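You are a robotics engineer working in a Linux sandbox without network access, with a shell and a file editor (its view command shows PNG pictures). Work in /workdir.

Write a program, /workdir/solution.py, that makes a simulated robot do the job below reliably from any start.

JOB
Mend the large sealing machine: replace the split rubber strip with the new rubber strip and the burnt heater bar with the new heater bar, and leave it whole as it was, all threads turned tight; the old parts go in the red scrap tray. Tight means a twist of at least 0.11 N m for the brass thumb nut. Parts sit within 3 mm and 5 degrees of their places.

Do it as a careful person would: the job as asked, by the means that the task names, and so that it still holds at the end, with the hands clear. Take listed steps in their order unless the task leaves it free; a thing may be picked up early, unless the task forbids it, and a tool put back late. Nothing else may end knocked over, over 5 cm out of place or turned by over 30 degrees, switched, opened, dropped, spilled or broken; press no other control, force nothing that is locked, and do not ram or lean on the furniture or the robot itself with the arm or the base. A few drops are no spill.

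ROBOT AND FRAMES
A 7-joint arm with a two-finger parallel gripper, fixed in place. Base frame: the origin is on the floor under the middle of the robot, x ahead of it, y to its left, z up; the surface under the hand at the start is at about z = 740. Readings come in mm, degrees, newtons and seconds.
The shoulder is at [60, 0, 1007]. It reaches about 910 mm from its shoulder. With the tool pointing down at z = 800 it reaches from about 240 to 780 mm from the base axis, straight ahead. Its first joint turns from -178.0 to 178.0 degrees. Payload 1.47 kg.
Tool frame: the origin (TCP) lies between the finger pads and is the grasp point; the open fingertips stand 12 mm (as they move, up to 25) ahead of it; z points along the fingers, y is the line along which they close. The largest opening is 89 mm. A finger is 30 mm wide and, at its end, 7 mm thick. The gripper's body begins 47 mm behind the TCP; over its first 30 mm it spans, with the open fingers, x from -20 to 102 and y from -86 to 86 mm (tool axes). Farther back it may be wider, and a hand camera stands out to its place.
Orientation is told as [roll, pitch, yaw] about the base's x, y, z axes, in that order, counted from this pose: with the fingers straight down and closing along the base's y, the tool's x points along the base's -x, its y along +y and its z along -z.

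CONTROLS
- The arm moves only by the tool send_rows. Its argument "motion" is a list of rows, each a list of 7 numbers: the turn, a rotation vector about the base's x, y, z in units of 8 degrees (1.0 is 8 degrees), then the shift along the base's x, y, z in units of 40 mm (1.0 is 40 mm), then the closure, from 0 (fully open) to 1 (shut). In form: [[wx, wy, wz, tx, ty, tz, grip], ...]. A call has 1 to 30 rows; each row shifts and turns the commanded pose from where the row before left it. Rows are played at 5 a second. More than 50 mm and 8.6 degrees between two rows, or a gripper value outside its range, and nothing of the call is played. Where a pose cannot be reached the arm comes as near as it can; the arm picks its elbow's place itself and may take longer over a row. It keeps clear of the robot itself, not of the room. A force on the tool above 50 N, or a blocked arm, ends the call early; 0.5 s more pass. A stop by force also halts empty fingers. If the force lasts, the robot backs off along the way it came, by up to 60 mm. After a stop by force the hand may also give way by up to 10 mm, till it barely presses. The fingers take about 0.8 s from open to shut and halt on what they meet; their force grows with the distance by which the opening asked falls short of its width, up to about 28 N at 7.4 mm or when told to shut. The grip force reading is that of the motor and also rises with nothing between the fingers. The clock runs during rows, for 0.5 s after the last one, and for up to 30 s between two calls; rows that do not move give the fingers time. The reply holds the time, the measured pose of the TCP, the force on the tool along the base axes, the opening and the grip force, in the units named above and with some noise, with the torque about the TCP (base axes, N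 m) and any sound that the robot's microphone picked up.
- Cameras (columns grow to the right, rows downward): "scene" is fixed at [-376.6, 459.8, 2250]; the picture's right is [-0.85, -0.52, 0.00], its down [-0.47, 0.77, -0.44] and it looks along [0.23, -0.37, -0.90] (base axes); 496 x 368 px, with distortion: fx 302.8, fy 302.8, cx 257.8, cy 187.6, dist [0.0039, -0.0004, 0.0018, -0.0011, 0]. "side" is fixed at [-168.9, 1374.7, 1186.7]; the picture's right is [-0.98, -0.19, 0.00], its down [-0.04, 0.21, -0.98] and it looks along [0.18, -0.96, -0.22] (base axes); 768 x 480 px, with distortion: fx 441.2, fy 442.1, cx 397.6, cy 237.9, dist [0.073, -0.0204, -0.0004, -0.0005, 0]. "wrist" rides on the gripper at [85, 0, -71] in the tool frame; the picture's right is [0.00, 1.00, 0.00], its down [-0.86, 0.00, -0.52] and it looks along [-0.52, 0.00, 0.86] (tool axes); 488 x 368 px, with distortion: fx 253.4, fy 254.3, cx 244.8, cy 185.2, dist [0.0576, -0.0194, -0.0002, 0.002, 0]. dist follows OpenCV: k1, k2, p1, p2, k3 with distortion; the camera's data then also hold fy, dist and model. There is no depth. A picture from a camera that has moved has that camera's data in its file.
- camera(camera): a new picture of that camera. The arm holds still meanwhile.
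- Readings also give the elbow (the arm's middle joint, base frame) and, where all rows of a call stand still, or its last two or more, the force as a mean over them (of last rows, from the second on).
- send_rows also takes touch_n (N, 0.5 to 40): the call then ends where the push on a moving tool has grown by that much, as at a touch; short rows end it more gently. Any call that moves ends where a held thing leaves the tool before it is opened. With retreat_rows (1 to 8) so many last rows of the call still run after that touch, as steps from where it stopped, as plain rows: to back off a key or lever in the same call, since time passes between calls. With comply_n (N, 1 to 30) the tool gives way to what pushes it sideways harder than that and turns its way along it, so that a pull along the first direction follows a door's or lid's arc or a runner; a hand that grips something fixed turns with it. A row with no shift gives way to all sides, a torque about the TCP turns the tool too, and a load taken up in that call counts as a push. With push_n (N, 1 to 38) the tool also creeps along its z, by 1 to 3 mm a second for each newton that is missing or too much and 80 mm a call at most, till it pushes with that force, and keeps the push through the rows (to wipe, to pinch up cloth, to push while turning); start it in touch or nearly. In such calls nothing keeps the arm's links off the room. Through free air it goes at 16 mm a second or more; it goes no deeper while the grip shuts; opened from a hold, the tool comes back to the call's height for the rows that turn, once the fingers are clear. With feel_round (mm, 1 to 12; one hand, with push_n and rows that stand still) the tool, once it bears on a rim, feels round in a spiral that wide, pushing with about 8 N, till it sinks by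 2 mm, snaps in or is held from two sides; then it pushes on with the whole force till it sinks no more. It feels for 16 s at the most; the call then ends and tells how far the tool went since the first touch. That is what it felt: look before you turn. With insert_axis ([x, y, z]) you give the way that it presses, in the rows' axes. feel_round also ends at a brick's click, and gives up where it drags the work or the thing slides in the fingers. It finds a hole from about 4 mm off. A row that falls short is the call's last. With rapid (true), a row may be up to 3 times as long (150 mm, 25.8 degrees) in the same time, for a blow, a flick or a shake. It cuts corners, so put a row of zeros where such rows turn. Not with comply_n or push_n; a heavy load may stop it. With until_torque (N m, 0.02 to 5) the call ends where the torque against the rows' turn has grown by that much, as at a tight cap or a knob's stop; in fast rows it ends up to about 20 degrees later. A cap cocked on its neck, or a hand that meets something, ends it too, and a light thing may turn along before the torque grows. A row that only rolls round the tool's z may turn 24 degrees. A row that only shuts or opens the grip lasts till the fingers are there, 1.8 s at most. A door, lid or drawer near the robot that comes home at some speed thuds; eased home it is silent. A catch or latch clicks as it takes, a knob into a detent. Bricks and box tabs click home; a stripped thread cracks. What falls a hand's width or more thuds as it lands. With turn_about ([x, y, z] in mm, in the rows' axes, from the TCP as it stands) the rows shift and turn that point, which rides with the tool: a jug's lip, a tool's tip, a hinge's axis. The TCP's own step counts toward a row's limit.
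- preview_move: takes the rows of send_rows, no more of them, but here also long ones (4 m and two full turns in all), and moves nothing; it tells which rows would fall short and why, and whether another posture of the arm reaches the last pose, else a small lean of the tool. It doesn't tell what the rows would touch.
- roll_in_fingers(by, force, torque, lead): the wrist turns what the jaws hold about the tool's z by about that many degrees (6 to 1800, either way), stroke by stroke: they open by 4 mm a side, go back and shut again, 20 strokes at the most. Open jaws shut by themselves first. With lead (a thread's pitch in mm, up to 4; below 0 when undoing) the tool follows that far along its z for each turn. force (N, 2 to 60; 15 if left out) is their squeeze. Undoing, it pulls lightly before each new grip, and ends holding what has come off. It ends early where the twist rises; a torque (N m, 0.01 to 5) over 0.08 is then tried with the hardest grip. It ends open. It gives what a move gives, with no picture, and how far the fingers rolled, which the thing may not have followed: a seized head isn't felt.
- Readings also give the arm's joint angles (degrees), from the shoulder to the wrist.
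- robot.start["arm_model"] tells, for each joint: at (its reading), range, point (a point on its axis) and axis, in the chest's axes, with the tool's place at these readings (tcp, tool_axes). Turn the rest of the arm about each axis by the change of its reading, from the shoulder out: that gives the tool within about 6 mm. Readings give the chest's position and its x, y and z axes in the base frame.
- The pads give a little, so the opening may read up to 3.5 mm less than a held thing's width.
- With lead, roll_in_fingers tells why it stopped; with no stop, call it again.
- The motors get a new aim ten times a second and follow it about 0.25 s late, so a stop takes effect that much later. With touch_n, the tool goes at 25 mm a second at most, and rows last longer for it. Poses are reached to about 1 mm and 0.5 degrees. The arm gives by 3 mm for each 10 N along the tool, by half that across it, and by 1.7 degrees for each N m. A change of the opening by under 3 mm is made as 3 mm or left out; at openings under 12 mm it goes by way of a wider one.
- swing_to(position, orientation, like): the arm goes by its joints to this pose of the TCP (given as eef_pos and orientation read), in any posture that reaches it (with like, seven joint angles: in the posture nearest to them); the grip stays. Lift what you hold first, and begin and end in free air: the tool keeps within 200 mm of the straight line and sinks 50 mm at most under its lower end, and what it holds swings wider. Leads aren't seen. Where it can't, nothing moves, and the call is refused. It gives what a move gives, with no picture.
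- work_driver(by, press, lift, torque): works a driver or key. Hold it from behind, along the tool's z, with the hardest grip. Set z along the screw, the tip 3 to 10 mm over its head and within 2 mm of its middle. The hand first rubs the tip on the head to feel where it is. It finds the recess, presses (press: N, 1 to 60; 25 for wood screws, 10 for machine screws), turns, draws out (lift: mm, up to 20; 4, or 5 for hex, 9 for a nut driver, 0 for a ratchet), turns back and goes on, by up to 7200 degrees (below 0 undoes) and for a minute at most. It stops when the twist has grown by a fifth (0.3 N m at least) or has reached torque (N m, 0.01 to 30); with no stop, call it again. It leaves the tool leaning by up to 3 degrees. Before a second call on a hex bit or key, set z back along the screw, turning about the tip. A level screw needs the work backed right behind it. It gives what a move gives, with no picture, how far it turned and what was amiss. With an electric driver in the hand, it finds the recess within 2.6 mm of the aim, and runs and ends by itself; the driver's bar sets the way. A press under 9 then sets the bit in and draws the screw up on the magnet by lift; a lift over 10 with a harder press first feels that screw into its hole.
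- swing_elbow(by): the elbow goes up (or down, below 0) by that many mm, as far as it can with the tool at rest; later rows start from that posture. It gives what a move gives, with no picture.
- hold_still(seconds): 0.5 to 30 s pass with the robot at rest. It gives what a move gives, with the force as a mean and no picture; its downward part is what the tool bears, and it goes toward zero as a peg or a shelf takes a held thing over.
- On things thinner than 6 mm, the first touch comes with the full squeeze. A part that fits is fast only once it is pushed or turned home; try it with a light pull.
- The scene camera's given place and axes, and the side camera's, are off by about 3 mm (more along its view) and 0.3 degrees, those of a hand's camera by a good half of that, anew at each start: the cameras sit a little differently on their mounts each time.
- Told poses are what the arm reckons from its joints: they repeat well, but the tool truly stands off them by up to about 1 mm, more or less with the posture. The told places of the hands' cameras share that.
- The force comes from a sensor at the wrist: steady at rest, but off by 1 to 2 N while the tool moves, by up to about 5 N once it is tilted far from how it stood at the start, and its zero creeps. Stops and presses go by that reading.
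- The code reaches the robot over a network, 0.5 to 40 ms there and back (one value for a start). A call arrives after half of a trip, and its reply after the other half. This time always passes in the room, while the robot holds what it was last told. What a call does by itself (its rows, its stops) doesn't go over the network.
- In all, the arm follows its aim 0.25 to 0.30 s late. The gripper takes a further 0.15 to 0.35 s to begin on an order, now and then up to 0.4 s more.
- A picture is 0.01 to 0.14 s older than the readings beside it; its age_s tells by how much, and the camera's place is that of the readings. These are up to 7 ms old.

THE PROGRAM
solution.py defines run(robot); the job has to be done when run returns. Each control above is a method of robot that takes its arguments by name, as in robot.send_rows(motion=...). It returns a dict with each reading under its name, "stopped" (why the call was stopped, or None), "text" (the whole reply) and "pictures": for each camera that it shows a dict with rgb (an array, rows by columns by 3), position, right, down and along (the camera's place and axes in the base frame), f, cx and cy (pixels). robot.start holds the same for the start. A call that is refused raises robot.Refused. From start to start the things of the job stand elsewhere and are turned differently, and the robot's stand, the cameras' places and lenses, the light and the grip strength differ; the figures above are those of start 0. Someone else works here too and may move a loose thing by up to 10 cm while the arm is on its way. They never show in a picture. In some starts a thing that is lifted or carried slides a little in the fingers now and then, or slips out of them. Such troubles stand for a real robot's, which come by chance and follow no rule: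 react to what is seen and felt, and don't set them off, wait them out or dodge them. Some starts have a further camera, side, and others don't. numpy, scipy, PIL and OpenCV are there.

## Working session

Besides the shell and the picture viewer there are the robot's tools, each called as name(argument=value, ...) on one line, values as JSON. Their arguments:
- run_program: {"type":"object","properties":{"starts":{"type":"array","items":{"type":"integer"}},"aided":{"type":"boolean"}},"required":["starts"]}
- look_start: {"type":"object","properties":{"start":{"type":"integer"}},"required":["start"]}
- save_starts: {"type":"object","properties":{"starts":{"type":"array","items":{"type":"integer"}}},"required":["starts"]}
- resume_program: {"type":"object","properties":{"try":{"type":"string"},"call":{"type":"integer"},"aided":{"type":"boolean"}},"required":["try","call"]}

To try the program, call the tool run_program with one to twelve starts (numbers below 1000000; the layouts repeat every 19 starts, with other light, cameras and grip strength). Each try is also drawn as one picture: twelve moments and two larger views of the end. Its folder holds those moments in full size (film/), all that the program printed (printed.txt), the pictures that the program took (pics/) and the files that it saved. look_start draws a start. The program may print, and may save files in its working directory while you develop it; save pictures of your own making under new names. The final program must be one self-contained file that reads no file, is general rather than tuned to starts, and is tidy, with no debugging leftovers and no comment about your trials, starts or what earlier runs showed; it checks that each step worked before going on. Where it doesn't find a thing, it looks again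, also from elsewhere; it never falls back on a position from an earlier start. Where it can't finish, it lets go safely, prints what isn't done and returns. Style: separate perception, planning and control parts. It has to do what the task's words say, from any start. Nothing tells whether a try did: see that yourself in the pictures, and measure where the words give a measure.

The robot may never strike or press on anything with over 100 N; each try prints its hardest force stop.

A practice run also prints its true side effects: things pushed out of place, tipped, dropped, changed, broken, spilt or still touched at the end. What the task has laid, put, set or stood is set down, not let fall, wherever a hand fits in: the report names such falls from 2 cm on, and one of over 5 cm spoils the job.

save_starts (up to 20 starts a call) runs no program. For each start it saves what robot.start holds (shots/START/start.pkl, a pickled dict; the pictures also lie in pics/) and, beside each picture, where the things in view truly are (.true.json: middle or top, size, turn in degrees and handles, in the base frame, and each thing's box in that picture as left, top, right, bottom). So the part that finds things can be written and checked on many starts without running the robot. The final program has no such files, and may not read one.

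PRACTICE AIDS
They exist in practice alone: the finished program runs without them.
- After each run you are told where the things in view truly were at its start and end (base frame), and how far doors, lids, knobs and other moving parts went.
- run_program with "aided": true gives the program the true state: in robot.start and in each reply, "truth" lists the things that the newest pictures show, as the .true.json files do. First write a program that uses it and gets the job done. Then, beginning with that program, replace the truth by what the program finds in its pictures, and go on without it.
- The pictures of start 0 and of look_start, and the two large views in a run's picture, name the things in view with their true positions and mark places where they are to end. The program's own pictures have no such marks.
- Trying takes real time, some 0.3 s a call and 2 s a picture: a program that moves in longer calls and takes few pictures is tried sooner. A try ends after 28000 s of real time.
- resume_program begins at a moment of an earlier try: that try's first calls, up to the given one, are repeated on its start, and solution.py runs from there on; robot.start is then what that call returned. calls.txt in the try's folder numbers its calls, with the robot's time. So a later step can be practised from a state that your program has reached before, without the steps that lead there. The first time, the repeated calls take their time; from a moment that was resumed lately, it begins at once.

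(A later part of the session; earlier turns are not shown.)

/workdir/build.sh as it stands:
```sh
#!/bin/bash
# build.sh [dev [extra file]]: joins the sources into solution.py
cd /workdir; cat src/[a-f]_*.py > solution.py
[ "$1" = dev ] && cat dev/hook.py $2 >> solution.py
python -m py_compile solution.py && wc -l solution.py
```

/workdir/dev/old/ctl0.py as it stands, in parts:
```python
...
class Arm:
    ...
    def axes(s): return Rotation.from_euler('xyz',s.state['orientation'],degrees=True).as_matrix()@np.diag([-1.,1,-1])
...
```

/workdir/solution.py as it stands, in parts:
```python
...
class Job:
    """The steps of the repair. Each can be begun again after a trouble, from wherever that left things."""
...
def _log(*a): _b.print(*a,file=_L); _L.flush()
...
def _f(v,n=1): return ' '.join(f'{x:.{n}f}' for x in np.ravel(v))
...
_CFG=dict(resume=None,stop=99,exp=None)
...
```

run_program(starts=[212,213,214,215,216,217,218,219,220,221])

```text
start 212: the program ran to its end; ended at 1116 s after 652 calls; force stops 0; side effects: none; picture: runs/072_start212/film.png
truly, at the start (base frame, mm): large vacuum sealer middle [482.0, 328.0, 758.0], turned -96.0 degrees; new heater bar middle [574.0, 105.0, 746.0], turned 175.0 degrees; brass thumb nut middle [467.0, 452.0, 773.0], turned -96.0 degrees; brass thumb nut middle [441.0, 209.0, 773.0], turned -96.0 degrees; foam ring middle [496.0, 326.0, 768.0], turned -96.0 degrees; foam ring middle [571.0, 318.0, 768.0], turned -96.0 degrees; new rubber strip middle [764.0, 300.0, 745.0], turned -107.0 degrees; split rubber strip middle [613.0, 313.0, 767.0], turned -96.0 degrees; burnt heater bar middle [454.0, 331.0, 767.0], turned -96.0 degrees; scrap top [592.0, 10.0, 744.0], turned -92.0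 degrees; large sealer lid middle [585.0, 316.0, 752.0], turned to 180.0 degrees (shut 0.0, open 180.0); white card box lid flap middle [563.0, 519.0, 741.0], turned to 0.0 degrees (shut 90.0, open 0.0); white card box right lid wing middle [472.0, 598.0, 741.0], turned to 0.0 degrees (shut 90.0, open 0.0); white card box lid middle [563.0, 600.0, 741.0], turned to 0.0 degrees (shut 90.0, open 0.0)
truly, at the end (base frame, mm): large vacuum sealer middle [481.0, 328.0, 758.0], turned -96.0 degrees; new heater bar middle [454.0, 331.0, 767.0], turned -96.0 degrees; brass thumb nut middle [467.0, 452.0, 773.0], turned 102.0 degrees; brass thumb nut middle [440.0, 209.0, 773.0], turned -8.0 degrees; foam ring middle [495.0, 326.0, 768.0], turned -96.0 degrees; foam ring middle [571.0, 318.0, 768.0], turned -96.0 degrees; new rubber strip middle [613.0, 313.0, 767.0], turned 84.0 degrees; split rubber strip middle [593.0, 37.0, 751.0], turned 179.0 degrees; burnt heater bar middle [591.0, 8.0, 750.0], turned 178.0 degrees; scrap top [592.0, 11.0, 744.0], turned -92.0 degrees; red scrap tray middle [592.0, 11.0, 751.0], turned -92.0 degrees; large sealer lid middle [584.0, 316.0, 752.0], turned to 180.0 degrees (shut 0.0, open 180.0)
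truly, parts that move: large sealer lid turns from 0 (shut) to 180 (open) degrees: 180 at the start, 180 to 180 on the way, 180 at the end; white card box lid flap turns from 90 (shut) to 0 (open) degrees: 0 at the start, 0 to 0 on the way, 0 at the end; white card box right lid wing turns from 90 (shut) to 0 (open) degrees: 0 at the start, 0 to 0 on the way, 0 at the end; white card box lid turns from 90 (shut) to 0 (open) degrees: 0 at the start, 0 to 0 on the way, 0 at the end; white card box left lid wing turns from 90 (shut) to 0 (open) degrees: 0 at the start, 0 to 0 on the way, 0 at the end; white card box right back ear turns from 90 (shut) to 0 (open) degrees: 0 at the start, 0 to 0 on the way, 0 at the end
Trouble: the nut did not go over its stud.
A nut is tight, at 0.17 N m.
A nut is tight, at 0.16 N m.

start 213: the program ran to its end; ended at 936 s after 516 calls; force stops 0; side effects: none; picture: runs/072_start213/film.png
truly, at the start (base frame, mm): large vacuum sealer middle [433.0, 287.0, 758.0], turned -93.0 degrees; new heater bar middle [650.0, 238.0, 746.0], turned -84.0 degrees; brass thumb nut middle [410.0, 410.0, 773.0], turned -93.0 degrees; brass thumb nut middle [399.0, 166.0, 773.0], turned -93.0 degrees; foam ring middle [447.0, 286.0, 768.0], turned -93.0 degrees; foam ring middle [523.0, 283.0, 768.0], turned -93.0 degrees; new rubber strip middle [696.0, 205.0, 747.0], turned -88.0 degrees; split rubber strip middle [564.0, 281.0, 767.0], turned -93.0 degrees; burnt heater bar middle [405.0, 288.0, 767.0], turned -93.0 degrees; scrap top [536.0, -91.0, 744.0], turned -80.0 degrees; red scrap tray middle [536.0, -91.0, 751.0], turned -80.0 degrees
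truly, at the end (base frame, mm): large vacuum sealer middle [432.0, 287.0, 758.0], turned -93.0 degrees; new heater bar middle [405.0, 288.0, 767.0], turned -93.0 degrees; brass thumb nut middle [410.0, 410.0, 773.0], turned 123.0 degrees; brass thumb nut middle [399.0, 166.0, 773.0], turned -24.0 degrees; foam ring middle [446.0, 286.0, 768.0], turned -93.0 degrees; foam ring middle [522.0, 282.0, 768.0], turned -93.0 degrees; new rubber strip middle [564.0, 280.0, 767.0], turned -93.0 degrees; split rubber strip middle [532.0, -65.0, 751.0], turned -170.0 degrees; burnt heater bar middle [536.0, -94.0, 750.0], turned -170.0 degrees; scrap top [536.0, -91.0, 744.0], turned -80.0 degrees; red scrap tray middle [536.0, -91.0, 751.0], turned -80.0 degrees; leaflet middle [827.0, 91.0, 873.0], turned -91.0 degrees
truly, parts that move: white card box right lid wing turns from 90 (shut) to 0 (open) degrees: 0 at the start, 0 to 0 on the way, 0 at the end; white card box right back ear turns from 90 (shut) to 0 (open) degrees: 0 at the start, 0 to 0 on the way, 0 at the end; large sealer lid turns from 0 (shut) to 180 (open) degrees: 180 at the start, 180 to 180 on the way, 180 at the end; white card box lid flap turns from 90 (shut) to 0 (open) degrees: 0 at the start, 0 to 0 on the way, 0 at the end; white card box lid turns from 90 (shut) to 0 (open) degrees: 0 at the start, 0 to 0 on the way, 0 at the end; white card box left lid wing turns from 90 (shut) to 0 (open) degrees: 0 at the start, 0 to 0 on the way, 0 at the end; white card box left back ear turns from 90 (shut) to 0 (open) degrees: 0 at the start, 0 to 0 on the way, 0 at the end
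A nut is tight, at 0.20 N m.
A nut is tight, at 0.17 N m.

start 214: the program ran to its end; ended at 914 s after 519 calls; force stops 0; side effects: none; picture: runs/072_start214/film.png
truly, at the start (base frame, mm): large vacuum sealer middle [452.0, 309.0, 758.0], turned -101.0 degrees; new heater bar middle [648.0, 287.0, 746.0], turned -93.0 degrees; brass thumb nut middle [448.0, 435.0, 773.0], turned -101.0 degrees; brass thumb nut middle [401.0, 195.0, 773.0], turned -101.0 degrees; foam ring middle [466.0, 307.0, 768.0], turned -101.0 degrees; foam ring middle [540.0, 292.0, 768.0], turned -101.0 degrees; new rubber strip middle [694.0, 305.0, 747.0], turned -89.0 degrees; split rubber strip middle [581.0, 284.0, 767.0], turned -101.0 degrees; burnt heater bar middle [424.0, 315.0, 767.0], turned -101.0 degrees; scrap top [547.0, -11.0, 744.0], turned -95.0 degrees; red scrap tray middle [547.0, -11.0, 751.0], turned -95.0 degrees; large sealer lid middle [553.0, 290.0, 752.0], turned to 180.0 degrees (shut 0.0, open 180.0)
truly, at the end (base frame, mm): large vacuum sealer middle [452.0, 309.0, 758.0], turned -101.0 degrees; new heater bar middle [425.0, 315.0, 767.0], turned -101.0 degrees; brass thumb nut middle [448.0, 435.0, 773.0], turned 49.0 degrees; brass thumb nut middle [402.0, 195.0, 773.0], turned -60.0 degrees; foam ring middle [466.0, 307.0, 768.0], turned -101.0 degrees; foam ring middle [541.0, 292.0, 768.0], turned -101.0 degrees; new rubber strip middle [582.0, 284.0, 767.0], turned -101.0 degrees; split rubber strip middle [550.0, 15.0, 751.0], turned 175.0 degrees; burnt heater bar middle [547.0, -13.0, 750.0], turned 175.0 degrees; scrap top [547.0, -11.0, 744.0], turned -95.0 degrees; red scrap tray middle [547.0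, -11.0, 751.0], turned -95.0 degrees; large sealer lid middle [554.0, 290.0, 752.0], turned to 180.0 degrees (shut 0.0, open 180.0)
truly, parts that move: large sealer lid turns from 0 (shut) to 180 (open) degrees: 180 at the start, 180 to 180 on the way, 180 at the end; white card box right lid wing turns from 90 (shut) to 0 (open) degrees: 0 at the start, 0 to 0 on the way, 0 at the end; white card box lid flap turns from 90 (shut) to 0 (open) degrees: 0 at the start, 0 to 0 on the way, 0 at the end; white card box lid turns from 90 (shut) to 0 (open) degrees: 0 at the start, 0 to 0 on the way, 0 at the end; white card box left lid wing turns from 90 (shut) to 0 (open) degrees: 0 at the start, 0 to 0 on the way, 0 at the end; white card box right back ear turns from 90 (shut) to 0 (open) degrees: 0 at the start, 0 to 0 on the way, 0 at the end
A nut is tight, at 0.18 N m.
A nut is tight, at 0.16 N m.

start 215: the program ran to its end; ended at 974 s after 556 calls; force stops 0; side effects: none; picture: runs/072_start215/film.png
truly, at the start (base frame, mm): large vacuum sealer middle [423.0, 254.0, 758.0], turned -98.0 degrees; new heater bar middle [606.0, 170.0, 746.0], turned -89.0 degrees; brass thumb nut middle [412.0, 379.0, 773.0], turned -98.0 degrees; brass thumb nut middle [378.0, 137.0, 773.0], turned -98.0 degrees; foam ring middle [437.0, 252.0, 768.0], turned -98.0 degrees; foam ring middle [512.0, 241.0, 768.0], turned -98.0 degrees; new rubber strip middle [666.0, 177.0, 747.0], turned -94.0 degrees; split rubber strip middle [554.0, 235.0, 767.0], turned -98.0 degrees; burnt heater bar middle [395.0, 258.0, 767.0], turned -98.0 degrees; scrap top [514.0, -85.0, 744.0], turned -100.0 degrees; large sealer lid middle [525.0, 239.0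, 752.0], turned to 180.0 degrees (shut 0.0, open 180.0); red scrap tray middle [514.0, -85.0, 751.0], turned -100.0 degrees
truly, at the end (base frame, mm): large vacuum sealer middle [422.0, 253.0, 758.0], turned -98.0 degrees; new heater bar middle [395.0, 257.0, 767.0], turned -98.0 degrees; brass thumb nut middle [412.0, 378.0, 773.0], turned 70.0 degrees; brass thumb nut middle [378.0, 136.0, 773.0], turned 17.0 degrees; foam ring middle [436.0, 251.0, 768.0], turned -98.0 degrees; foam ring middle [511.0, 241.0, 768.0], turned -98.0 degrees; new rubber strip middle [553.0, 235.0, 767.0], turned -98.0 degrees; split rubber strip middle [520.0, -59.0, 751.0], turned 169.0 degrees; burnt heater bar middle [514.0, -88.0, 750.0], turned 170.0 degrees; scrap top [514.0, -85.0, 744.0], turned -100.0 degrees; red scrap tray middle [514.0, -85.0, 751.0], turned -100.0 degrees; large sealer lid middle [525.0, 239.0, 752.0], turned to 180.0 degrees (shut 0.0, open 180.0)
truly, parts that move: large sealer lid turns from 0 (shut) to 180 (open) degrees: 180 at the start, 180 to 180 on the way, 180 at the end; white card box right lid wing turns from 90 (shut) to 0 (open) degrees: 0 at the start, 0 to 0 on the way, 0 at the end; white card box right back ear turns from 90 (shut) to 0 (open) degrees: 0 at the start, 0 to 0 on the way, 0 at the end; white card box lid flap turns from 90 (shut) to 0 (open) degrees: 0 at the start, 0 to 0 on the way, 0 at the end; white card box lid turns from 90 (shut) to 0 (open) degrees: 0 at the start, 0 to 0 on the way, 0 at the end; white card box left lid wing turns from 90 (shut) to 0 (open) degrees: 0 at the start, 0 to 0 on the way, 0 at the end; white card box back wall turns from 90 (shut) to 0 (open) degrees: -0 at the start, -0 to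 -0 on the way, -0 at the end
A nut is tight, at 0.17 N m.
A nut is tight, at 0.18 N m.

start 216: the program ran to its end; ended at 972 s after 570 calls; force stops 0; side effects: none; picture: runs/072_start216/film.png
truly, at the start (base frame, mm): large vacuum sealer middle [478.0, 267.0, 758.0], turned -96.0 degrees; new heater bar middle [689.0, 298.0, 746.0], turned -102.0 degrees; brass thumb nut middle [461.0, 391.0, 773.0], turned -96.0 degrees; brass thumb nut middle [438.0, 148.0, 773.0], turned -96.0 degrees; foam ring middle [491.0, 265.0, 768.0], turned -96.0 degrees; foam ring middle [567.0, 258.0, 768.0], turned -96.0 degrees; new rubber strip middle [750.0, 258.0, 747.0], turned -91.0 degrees; split rubber strip middle [609.0, 254.0, 767.0], turned -96.0 degrees; burnt heater bar middle [450.0, 269.0, 767.0], turned -96.0 degrees; scrap top [603.0, -30.0, 744.0], turned -93.0 degrees; red scrap tray middle [603.0, -30.0, 751.0], turned -93.0 degrees; large sealer lid middle [581.0, 257.0, 752.0], turned to 180.0 degrees (shut 0.0, open 180.0)
truly, at the end (base frame, mm): large vacuum sealer middle [477.0, 267.0, 758.0], turned -95.0 degrees; new heater bar middle [449.0, 269.0, 767.0], turned -96.0 degrees; brass thumb nut middle [461.0, 391.0, 773.0], turned 145.0 degrees; brass thumb nut middle [437.0, 148.0, 773.0], turned -55.0 degrees; foam ring middle [491.0, 265.0, 768.0], turned -95.0 degrees; foam ring middle [566.0, 258.0, 768.0], turned -95.0 degrees; new rubber strip middle [608.0, 254.0, 767.0], turned -95.0 degrees; split rubber strip middle [604.0, -3.0, 751.0], turned 176.0 degrees; burnt heater bar middle [604.0, -32.0, 750.0], turned 177.0 degrees; scrap top [603.0, -30.0, 744.0], turned -93.0 degrees; red scrap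 tray middle [603.0, -30.0, 751.0], turned -93.0 degrees; large sealer lid middle [580.0, 257.0, 752.0], turned to 180.0 degrees (shut 0.0, open 180.0)
truly, parts that move: large sealer lid turns from 0 (shut) to 180 (open) degrees: 180 at the start, 180 to 180 on the way, 180 at the end; white card box lid flap turns from 90 (shut) to 0 (open) degrees: 0 at the start, 0 to 0 on the way, 0 at the end; white card box right lid wing turns from 90 (shut) to 0 (open) degrees: 0 at the start, 0 to 0 on the way, 0 at the end; white card box lid turns from 90 (shut) to 0 (open) degrees: 0 at the start, 0 to 0 on the way, 0 at the end; white card box left lid wing turns from 90 (shut) to 0 (open) degrees: 0 at the start, 0 to 0 on the way, 0 at the end; white card box right back ear turns from 90 (shut) to 0 (open) degrees: 0 at the start, 0 to 0 on the way, 0 at the end
A nut is tight, at 0.19 N m.
A nut is tight, at 0.16 N m.

start 217: the program ran to its end; ended at 523 s after 368 calls; force stops 0; side effects: none; picture: runs/072_start217/film.png
truly, at the start (base frame, mm): large vacuum sealer middle [462.0, 368.0, 759.0], turned -90.0 degrees; new heater bar middle [515.0, 88.0, 746.0], turned 8.0 degrees; brass thumb nut middle [434.0, 489.0, 776.0], turned -90.0 degrees; brass thumb nut middle [434.0, 245.0, 774.0], turned -90.0 degrees; foam ring middle [476.0, 368.0, 769.0], turned -90.0 degrees; foam ring middle [552.0, 368.0, 769.0], turned -90.0 degrees; new rubber strip middle [699.0, 285.0, 747.0], turned -92.0 degrees; split rubber strip middle [594.0, 368.0, 768.0], turned -90.0 degrees; burnt heater bar middle [434.0, 368.0, 769.0], turned -90.0 degrees; scrap top [548.0, -24.0, 744.0], turned -90.0 degrees; red scrap tray middle [548.0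, -24.0, 751.0], turned -90.0 degrees
truly, at the end (base frame, mm): large vacuum sealer middle [465.0, 369.0, 759.0], turned -91.0 degrees; new heater bar middle [537.0, 149.0, 746.0], turned 11.0 degrees; brass thumb nut middle [439.0, 491.0, 776.0], turned -91.0 degrees; brass thumb nut middle [435.0, 247.0, 774.0], turned -91.0 degrees; foam ring middle [479.0, 368.0, 769.0], turned -91.0 degrees; foam ring middle [555.0, 367.0, 769.0], turned -91.0 degrees; new rubber strip middle [597.0, 367.0, 768.0], turned -91.0 degrees; split rubber strip middle [547.0, 1.0, 751.0], turned -179.0 degrees; burnt heater bar middle [437.0, 369.0, 769.0], turned -91.0 degrees; scrap top [548.0, -24.0, 744.0], turned -90.0 degrees; large sealer lid middle [568.0, 367.0, 753.0], turned to 180.0 degrees (shut 0.0, open 180.0); white card box lid flap middle [513.0, 519.0, 741.0], turned to -0.2 degrees (shut 90.0, open 0.0); white card box right lid wing middle [422.0, 598.0, 742.0], turned to -0.0 degrees (shut 90.0, open 0.0); red scrap tray middle [548.0, -24.0, 751.0], turned -90.0 degrees; white card box lid middle [513.0, 600.0, 742.0], turned to -0.0 degrees (shut 90.0, open 0.0)
truly, parts that move: white card box right lid wing turns from 90 (shut) to 0 (open) degrees: -0 at the start, -0 to -0 on the way, -0 at the end; large sealer lid turns from 0 (shut) to 180 (open) degrees: 180 at the start, 179.9 to 180 on the way, 180 at the end; white card box lid flap turns from 90 (shut) to 0 (open) degrees: -0.2 at the start, -0.3 to -0.1 on the way, -0.2 at the end; white card box lid turns from 90 (shut) to 0 (open) degrees: 0 at the start, 0 to 0 on the way, -0 at the end; white card box left lid wing turns from 90 (shut) to 0 (open) degrees: 0 at the start, 0 to 0.1 on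 the way, 0.1 at the end; white card box back wall turns from 90 (shut) to 0 (open) degrees: -0 at the start, -0 to -0 on the way, -0 at the end; white card box right back ear turns from 90 (shut) to 0 (open) degrees: -0 at the start, -0 to -0 on the way, -0 at the end; white card box left back ear turns from 90 (shut) to 0 (open) degrees: 0 at the start, 0 to 0 on the way, 0 at the end
Trouble: the new strip does not lie home.
Trouble: the new strip does not lie home.
Trouble: the new strip does not lie home.
Trouble: the new strip does not lie home.
Trouble: the new strip does not lie home.
Trouble: the new strip does not lie home.
Trouble: the new strip does not lie home.
Trouble: the new strip does not lie home.
Trouble: the new strip does not lie home.
Trouble: the new strip does not lie home.
Trouble: the new strip does not lie home.
Trouble: the new strip does not lie home.
Gave up, as the new strip does not lie home. Not done: press the new strip home; feel how high the nuts stand; undo the first nut; undo the second nut; scrap the burnt bar; put in the new bar; bed the new bar in its recess; put back the first nut; tighten the first nut; put back the second nut; tighten the second nut; see that the split strip is in the tray; see that the burnt bar is in the tray.

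start 218: the program ran to its end; ended at 1075 s after 626 calls; force stops 0; side effects: none; picture: runs/072_start218/film.png
truly, at the start (base frame, mm): large vacuum sealer middle [532.0, 161.0, 758.0], turned -93.0 degrees; new heater bar middle [714.0, 176.0, 746.0], turned -90.0 degrees; brass thumb nut middle [510.0, 284.0, 773.0], turned -93.0 degrees; brass thumb nut middle [498.0, 40.0, 773.0], turned -93.0 degrees; foam ring middle [545.0, 160.0, 768.0], turned -93.0 degrees; foam ring middle [621.0, 156.0, 768.0], turned -93.0 degrees; new rubber strip middle [766.0, 184.0, 747.0], turned -96.0 degrees; split rubber strip middle [663.0, 154.0, 767.0], turned -93.0 degrees; burnt heater bar middle [504.0, 162.0, 767.0], turned -93.0 degrees; scrap top [586.0, -140.0, 744.0], turned -79.0 degrees; white card box right lid wing middle [472.0, 498.0, 741.0], turned to 0.0 degrees (shut 90.0, open 0.0); white card box lid flap middle [563.0, 419.0, 741.0], turned to 0.0 degrees (shut 90.0, open 0.0); white card box right back ear middle [463.0, 587.0, 741.0], turned to 0.0 degrees (shut 90.0, open 0.0); white card box lid middle [563.0, 500.0, 741.0], turned to 0.0 degrees (shut 90.0, open 0.0)
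truly, at the end (base frame, mm): large vacuum sealer middle [531.0, 161.0, 758.0], turned -93.0 degrees; new heater bar middle [503.0, 162.0, 767.0], turned -93.0 degrees; brass thumb nut middle [509.0, 284.0, 773.0], turned -8.0 degrees; brass thumb nut middle [497.0, 40.0, 773.0], turned 154.0 degrees; foam ring middle [545.0, 160.0, 768.0], turned -93.0 degrees; foam ring middle [621.0, 156.0, 768.0], turned -93.0 degrees; new rubber strip middle [663.0, 154.0, 767.0], turned -93.0 degrees; split rubber strip middle [581.0, -114.0, 751.0], turned -169.0 degrees; burnt heater bar middle [588.0, -141.0, 750.0], turned -169.0 degrees; scrap top [587.0, -140.0, 744.0], turned -79.0 degrees; red scrap tray middle [587.0, -140.0, 751.0], turned -79.0 degrees; large sealer lid middle [634.0, 155.0, 752.0], turned to 180.0 degrees (shut 0.0, open 180.0)
truly, parts that move: white card box right lid wing turns from 90 (shut) to 0 (open) degrees: 0 at the start, 0 to 0 on the way, 0 at the end; white card box lid flap turns from 90 (shut) to 0 (open) degrees: 0 at the start, 0 to 0 on the way, 0 at the end; white card box right back ear turns from 90 (shut) to 0 (open) degrees: 0 at the start, 0 to 0 on the way, 0 at the end; white card box lid turns from 90 (shut) to 0 (open) degrees: 0 at the start, 0 to 0 on the way, 0 at the end; large sealer lid turns from 0 (shut) to 180 (open) degrees: 180 at the start, 180 to 180 on the way, 180 at the end; white card box left lid wing turns from 90 (shut) to 0 (open) degrees: 0 at the start, 0 to 0 on the way, 0 at the end
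Trouble: the new strip did not go into its place.
A nut is tight, at 0.17 N m.
A nut is tight, at 0.18 N m.

start 219: the program ran to its end; ended at 1113 s after 644 calls; force stops 0; side effects: none; picture: runs/072_start219/film.png
truly, at the start (base frame, mm): large vacuum sealer middle [431.0, 241.0, 758.0], turned -94.0 degrees; new heater bar middle [608.0, 210.0, 746.0], turned -93.0 degrees; brass thumb nut middle [412.0, 365.0, 773.0], turned -94.0 degrees; brass thumb nut middle [394.0, 122.0, 773.0], turned -94.0 degrees; foam ring middle [445.0, 240.0, 768.0], turned -94.0 degrees; foam ring middle [521.0, 234.0, 768.0], turned -94.0 degrees; new rubber strip middle [648.0, 215.0, 747.0], turned -90.0 degrees; split rubber strip middle [563.0, 231.0, 767.0], turned -94.0 degrees; burnt heater bar middle [403.0, 243.0, 767.0], turned -94.0 degrees; scrap top [481.0, -88.0, 744.0], turned -74.0 degrees; large sealer lid middle [534.0, 233.0, 752.0], turned to 180.0 degrees (shut 0.0, open 180.0); red scrap tray middle [481.0, -88.0, 751.0], turned -74.0 degrees
truly, at the end (base frame, mm): large vacuum sealer middle [431.0, 241.0, 758.0], turned -94.0 degrees; new heater bar middle [404.0, 243.0, 767.0], turned -94.0 degrees; brass thumb nut middle [412.0, 365.0, 773.0], turned 138.0 degrees; brass thumb nut middle [395.0, 121.0, 773.0], turned -23.0 degrees; foam ring middle [445.0, 240.0, 768.0], turned -94.0 degrees; foam ring middle [521.0, 235.0, 768.0], turned -94.0 degrees; new rubber strip middle [563.0, 232.0, 767.0], turned -94.0 degrees; split rubber strip middle [475.0, -62.0, 751.0], turned -164.0 degrees; burnt heater bar middle [482.0, -89.0, 750.0], turned -164.0 degrees; scrap top [482.0, -87.0, 744.0], turned -74.0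 degrees; red scrap tray middle [482.0, -87.0, 751.0], turned -74.0 degrees; large sealer lid middle [534.0, 234.0, 752.0], turned to 180.0 degrees (shut 0.0, open 180.0); leaflet middle [797.0, 143.0, 873.0], turned -98.0 degrees
truly, parts that move: large sealer lid turns from 0 (shut) to 180 (open) degrees: 180 at the start, 180 to 180 on the way, 180 at the end; white card box right lid wing turns from 90 (shut) to 0 (open) degrees: 0 at the start, 0 to 0 on the way, 0 at the end; white card box right back ear turns from 90 (shut) to 0 (open) degrees: 0 at the start, 0 to 0 on the way, 0 at the end; white card box lid flap turns from 90 (shut) to 0 (open) degrees: 0 at the start, 0 to 0 on the way, 0 at the end; white card box lid turns from 90 (shut) to 0 (open) degrees: 0 at the start, 0 to 0 on the way, 0 at the end; white card box left lid wing turns from 90 (shut) to 0 (open) degrees: 0 at the start, 0 to 0 on the way, 0 at the end; white card box back wall turns from 90 (shut) to 0 (open) degrees: -0 at the start, -0 to -0 on the way, -0 at the end
A nut is tight, at 0.16 N m.
Trouble: the nut did not go over its stud.
A nut is tight, at 0.18 N m.

start 220: the program ran to its end; ended at 950 s after 537 calls; force stops 0; side effects: none; picture: runs/072_start220/film.png
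truly, at the start (base frame, mm): large vacuum sealer middle [432.0, 359.0, 759.0], turned -95.0 degrees; new heater bar middle [515.0, 132.0, 746.0], turned 173.0 degrees; brass thumb nut middle [414.0, 482.0, 775.0], turned -95.0 degrees; brass thumb nut middle [394.0, 239.0, 774.0], turned -95.0 degrees; foam ring middle [446.0, 357.0, 769.0], turned -95.0 degrees; foam ring middle [522.0, 351.0, 769.0], turned -95.0 degrees; new rubber strip middle [665.0, 286.0, 747.0], turned -113.0 degrees; split rubber strip middle [563.0, 347.0, 768.0], turned -95.0 degrees; burnt heater bar middle [404.0, 361.0, 768.0], turned -95.0 degrees; scrap top [564.0, 5.0, 744.0], turned -103.0 degrees; red scrap tray middle [564.0, 5.0, 751.0], turned -103.0 degrees
truly, at the end (base frame, mm): large vacuum sealer middle [433.0, 358.0, 759.0], turned -95.0 degrees; new heater bar middle [405.0, 361.0, 768.0], turned 85.0 degrees; brass thumb nut middle [416.0, 482.0, 775.0], turned 63.0 degrees; brass thumb nut middle [394.0, 239.0, 774.0], turned -53.0 degrees; foam ring middle [447.0, 357.0, 769.0], turned -95.0 degrees; foam ring middle [523.0, 350.0, 769.0], turned -95.0 degrees; new rubber strip middle [564.0, 346.0, 768.0], turned -95.0 degrees; split rubber strip middle [572.0, 32.0, 751.0], turned 166.0 degrees; burnt heater bar middle [565.0, 3.0, 750.0], turned 167.0 degrees; scrap top [564.0, 6.0, 744.0], turned -103.0 degrees; red scrap tray middle [564.0, 6.0, 751.0], turned -103.0 degrees; large sealer lid middle [536.0, 349.0, 753.0], turned to 180.0 degrees (shut 0.0, open 180.0)
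truly, parts that move: white card box right lid wing turns from 90 (shut) to 0 (open) degrees: 0.1 at the start, 0 to 0.1 on the way, 0 at the end; large sealer lid turns from 0 (shut) to 180 (open) degrees: 180 at the start, 180 to 180 on the way, 180 at the end; white card box lid flap turns from 90 (shut) to 0 (open) degrees: -0.6 at the start, -0.6 to -0.2 on the way, -0.3 at the end; white card box lid turns from 90 (shut) to 0 (open) degrees: 0.1 at the start, 0 to 0.1 on the way, 0 at the end; white card box left lid wing turns from 90 (shut) to 0 (open) degrees: -0 at the start, -0 to -0 on the way, -0 at the end; white card box right back ear turns from 90 (shut) to 0 (open) degrees: 0 at the start, 0 to 0 on the way, 0 at the end
A nut is tight, at 0.17 N m.
A nut is tight, at 0.17 N m.

start 221: the program ran to its end; ended at 872 s after 494 calls; force stops 0; side effects: none; picture: runs/072_start221/film.png
truly, at the start (base frame, mm): large vacuum sealer middle [397.0, 288.0, 758.0], turned -94.0 degrees; new heater bar middle [603.0, 245.0, 746.0], turned -95.0 degrees; brass thumb nut middle [377.0, 411.0, 773.0], turned -94.0 degrees; brass thumb nut middle [361.0, 168.0, 773.0], turned -94.0 degrees; foam ring middle [411.0, 287.0, 768.0], turned -94.0 degrees; foam ring middle [487.0, 282.0, 768.0], turned -94.0 degrees; new rubber strip middle [649.0, 279.0, 747.0], turned -87.0 degrees; split rubber strip middle [529.0, 279.0, 767.0], turned -94.0 degrees; burnt heater bar middle [369.0, 290.0, 767.0], turned -94.0 degrees; scrap top [500.0, -32.0, 744.0], turned -91.0 degrees; white card box right lid wing middle [372.0, 598.0, 741.0], turned to 0.0 degrees (shut 90.0, open 0.0); white card box lid flap middle [463.0, 519.0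, 741.0], turned to 0.0 degrees (shut 90.0, open 0.0); large sealer lid middle [500.0, 281.0, 752.0], turned to 180.0 degrees (shut 0.0, open 180.0); white card box lid middle [463.0, 600.0, 741.0], turned to 0.0 degrees (shut 90.0, open 0.0); white card box right back ear middle [363.0, 687.0, 741.0], turned to 0.0 degrees (shut 90.0, open 0.0); white card box back wall middle [463.0, 686.0, 741.0], turned to -0.0 degrees (shut 90.0, open 0.0)
truly, at the end (base frame, mm): large vacuum sealer middle [397.0, 288.0, 758.0], turned -94.0 degrees; new heater bar middle [369.0, 289.0, 767.0], turned -94.0 degrees; brass thumb nut middle [377.0, 411.0, 773.0], turned 88.0 degrees; brass thumb nut middle [361.0, 168.0, 773.0], turned 9.0 degrees; foam ring middle [411.0, 287.0, 768.0], turned -94.0 degrees; foam ring middle [487.0, 282.0, 768.0], turned -94.0 degrees; new rubber strip middle [529.0, 279.0, 767.0], turned -94.0 degrees; split rubber strip middle [502.0, -7.0, 751.0], turned 178.0 degrees; burnt heater bar middle [501.0, -35.0, 750.0], turned 179.0 degrees; scrap top [501.0, -32.0, 744.0], turned -91.0 degrees; red scrap tray middle [501.0, -32.0, 751.0], turned -91.0 degrees; large sealer lid middle [500.0, 281.0, 752.0], turned to 180.0 degrees (shut 0.0, open 180.0)
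truly, parts that move: white card box right lid wing turns from 90 (shut) to 0 (open) degrees: 0 at the start, 0 to 0 on the way, 0 at the end; white card box lid flap turns from 90 (shut) to 0 (open) degrees: 0 at the start, 0 to 0 on the way, 0 at the end; large sealer lid turns from 0 (shut) to 180 (open) degrees: 180 at the start, 180 to 180 on the way, 180 at the end; white card box lid turns from 90 (shut) to 0 (open) degrees: 0 at the start, 0 to 0 on the way, 0 at the end; white card box right back ear turns from 90 (shut) to 0 (open) degrees: 0 at the start, 0 to 0 on the way, 0 at the end; white card box back wall turns from 90 (shut) to 0 (open) degrees: -0 at the start, -0 to -0 on the way, -0 at the end; white card box left lid wing turns from 90 (shut) to 0 (open) degrees: 0 at the start, 0 to 0 on the way, 0 at the end
A nut is tight, at 0.18 N m.
A nut is tight, at 0.18 N m.
```

```bash
cd /workdir && md5sum solution.py && sed -n 95,150p runs/072_start217/calls.txt | tr '\n' ';'; cat > dev/stop5.py <<'E'
_CFG['stop']=5
_ps_=Job.persist
Job.persist=lambda s,f,tries=2:_ps_(s,f,2)
_tt=Job.touch_top
def _tt2(s,*a):
    _log('   height_errors',_f(s.height_errors,2),'machine',_f(s.bench.machine.pose.origin,2),_f(s.bench.machine.pose.axes[2,:2]*57.3,2)); return _tt(s,*a)
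Job.touch_top=_tt2
E
./build.sh dev dev/stop5.py
```

```text
72da0fbf1d31c10067b979ff06466253  solution.py
95 172.6 s send_rows;96 174.7 s send_rows;97 175.9 s send_rows;98 176.8 s send_rows;99 178.2 s send_rows;100 179.5 s send_rows;101 180.9 s send_rows;102 182.3 s send_rows;103 183.6 s send_rows;104 185.0 s send_rows;105 186.3 s send_rows;106 188.7 s send_rows;107 189.9 s send_rows;108 190.8 s send_rows;109 192.2 s send_rows;110 193.6 s send_rows;111 194.9 s send_rows;112 196.3 s send_rows;113 197.7 s send_rows;114 199.0 s send_rows;115 200.4 s send_rows;116 202.7 s send_rows;117 203.9 s send_rows;118 204.8 s send_rows;119 206.2 s send_rows;120 207.5 s send_rows;121 208.9 s send_rows;122 210.3 s send_rows;123 211.6 s send_rows;124 213.0 s send_rows;125 214.3 s send_rows;126 216.9 s send_rows;127 218.2 s send_rows;128 219.3 s send_rows;129 220.2 s send_rows;130 221.2 s send_rows;131 222.1 s send_rows;132 223.1 s send_rows;133 224.1 s send_rows;134 225.0 s send_rows;135 226.4 s send_rows;136 227.3 s send_rows;137 228.7 s send_rows;138 230.8 s send_rows;139 233.3 s send_rows;140 234.3 s send_rows;141 235.3 s send_rows;142 236.2 s send_rows;143 237.2 s send_rows;144 238.1 s send_rows;145 239.1 s send_rows;146 240.1 s send_rows;147 242.4 s send_rows;148 244.6 s send_rows;149 245.5 s send_rows;150 246.5 s send_rows;2197 solution.py
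```

run_program(starts=[217], aided=true)

```text
start 217: the program ran to its end; ended at 244 s after 146 calls; force stops 0; side effects: none; picture: runs/073_start217/film.png
truly, at the start (base frame, mm): large vacuum sealer middle [462.0, 368.0, 759.0], turned -90.0 degrees; new heater bar middle [515.0, 88.0, 746.0], turned 8.0 degrees; brass thumb nut middle [434.0, 489.0, 776.0], turned -90.0 degrees; brass thumb nut middle [434.0, 245.0, 774.0], turned -90.0 degrees; foam ring middle [476.0, 368.0, 769.0], turned -90.0 degrees; foam ring middle [552.0, 368.0, 769.0], turned -90.0 degrees; new rubber strip middle [699.0, 285.0, 747.0], turned -92.0 degrees; split rubber strip middle [594.0, 368.0, 768.0], turned -90.0 degrees; burnt heater bar middle [434.0, 368.0, 769.0], turned -90.0 degrees; scrap top [548.0, -24.0, 744.0], turned -90.0 degrees; red scrap tray middle [548.0, -24.0, 751.0], turned -90.0 degrees
truly, at the end (base frame, mm): large vacuum sealer middle [462.0, 368.0, 759.0], turned -90.0 degrees; new heater bar middle [515.0, 88.0, 746.0], turned 8.0 degrees; brass thumb nut middle [435.0, 490.0, 776.0], turned -90.0 degrees; brass thumb nut middle [434.0, 246.0, 774.0], turned -90.0 degrees; foam ring middle [476.0, 368.0, 769.0], turned -90.0 degrees; foam ring middle [552.0, 368.0, 769.0], turned -90.0 degrees; new rubber strip middle [594.0, 368.0, 768.0], turned -90.0 degrees; split rubber strip middle [546.0, 1.0, 751.0], turned -180.0 degrees; burnt heater bar middle [434.0, 368.0, 769.0], turned -90.0 degrees; scrap top [548.0, -24.0, 744.0], turned -90.0 degrees; large sealer lid middle [566.0, 368.0, 753.0], turned to 180.0 degrees (shut 0.0, open 180.0); red scrap tray middle [548.0, -24.0, 751.0], turned -90.0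 degrees; white card box lid flap middle [513.0, 519.0, 741.0], turned to -0.2 degrees (shut 90.0, open 0.0); white card box right lid wing middle [422.0, 598.0, 742.0], turned to -0.0 degrees (shut 90.0, open 0.0)
truly, parts that move: white card box right lid wing turns from 90 (shut) to 0 (open) degrees: -0 at the start, -0 to -0 on the way, -0 at the end; large sealer lid turns from 0 (shut) to 180 (open) degrees: 180 at the start, 180 to 180 on the way, 180 at the end; white card box lid flap turns from 90 (shut) to 0 (open) degrees: -0.2 at the start, -0.3 to -0.2 on the way, -0.2 at the end; white card box lid turns from 90 (shut) to 0 (open) degrees: 0 at the start, 0 to 0 on the way, -0 at the end; white card box left lid wing turns from 90 (shut) to 0 (open) degrees: 0 at the start, 0 to 0.1 on the way, 0.1 at the end; white card box back wall turns from 90 (shut) to 0 (open) degrees: -0 at the start, -0 to -0 on the way, -0 at the end; white card box right back ear turns from 90 (shut) to 0 (open) degrees: -0 at the start, -0 to -0 on the way, -0 at the end; white card box left back ear turns from 90 (shut) to 0 (open) degrees: 0 at the start, 0 to 0 on the way, 0 at the end
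```

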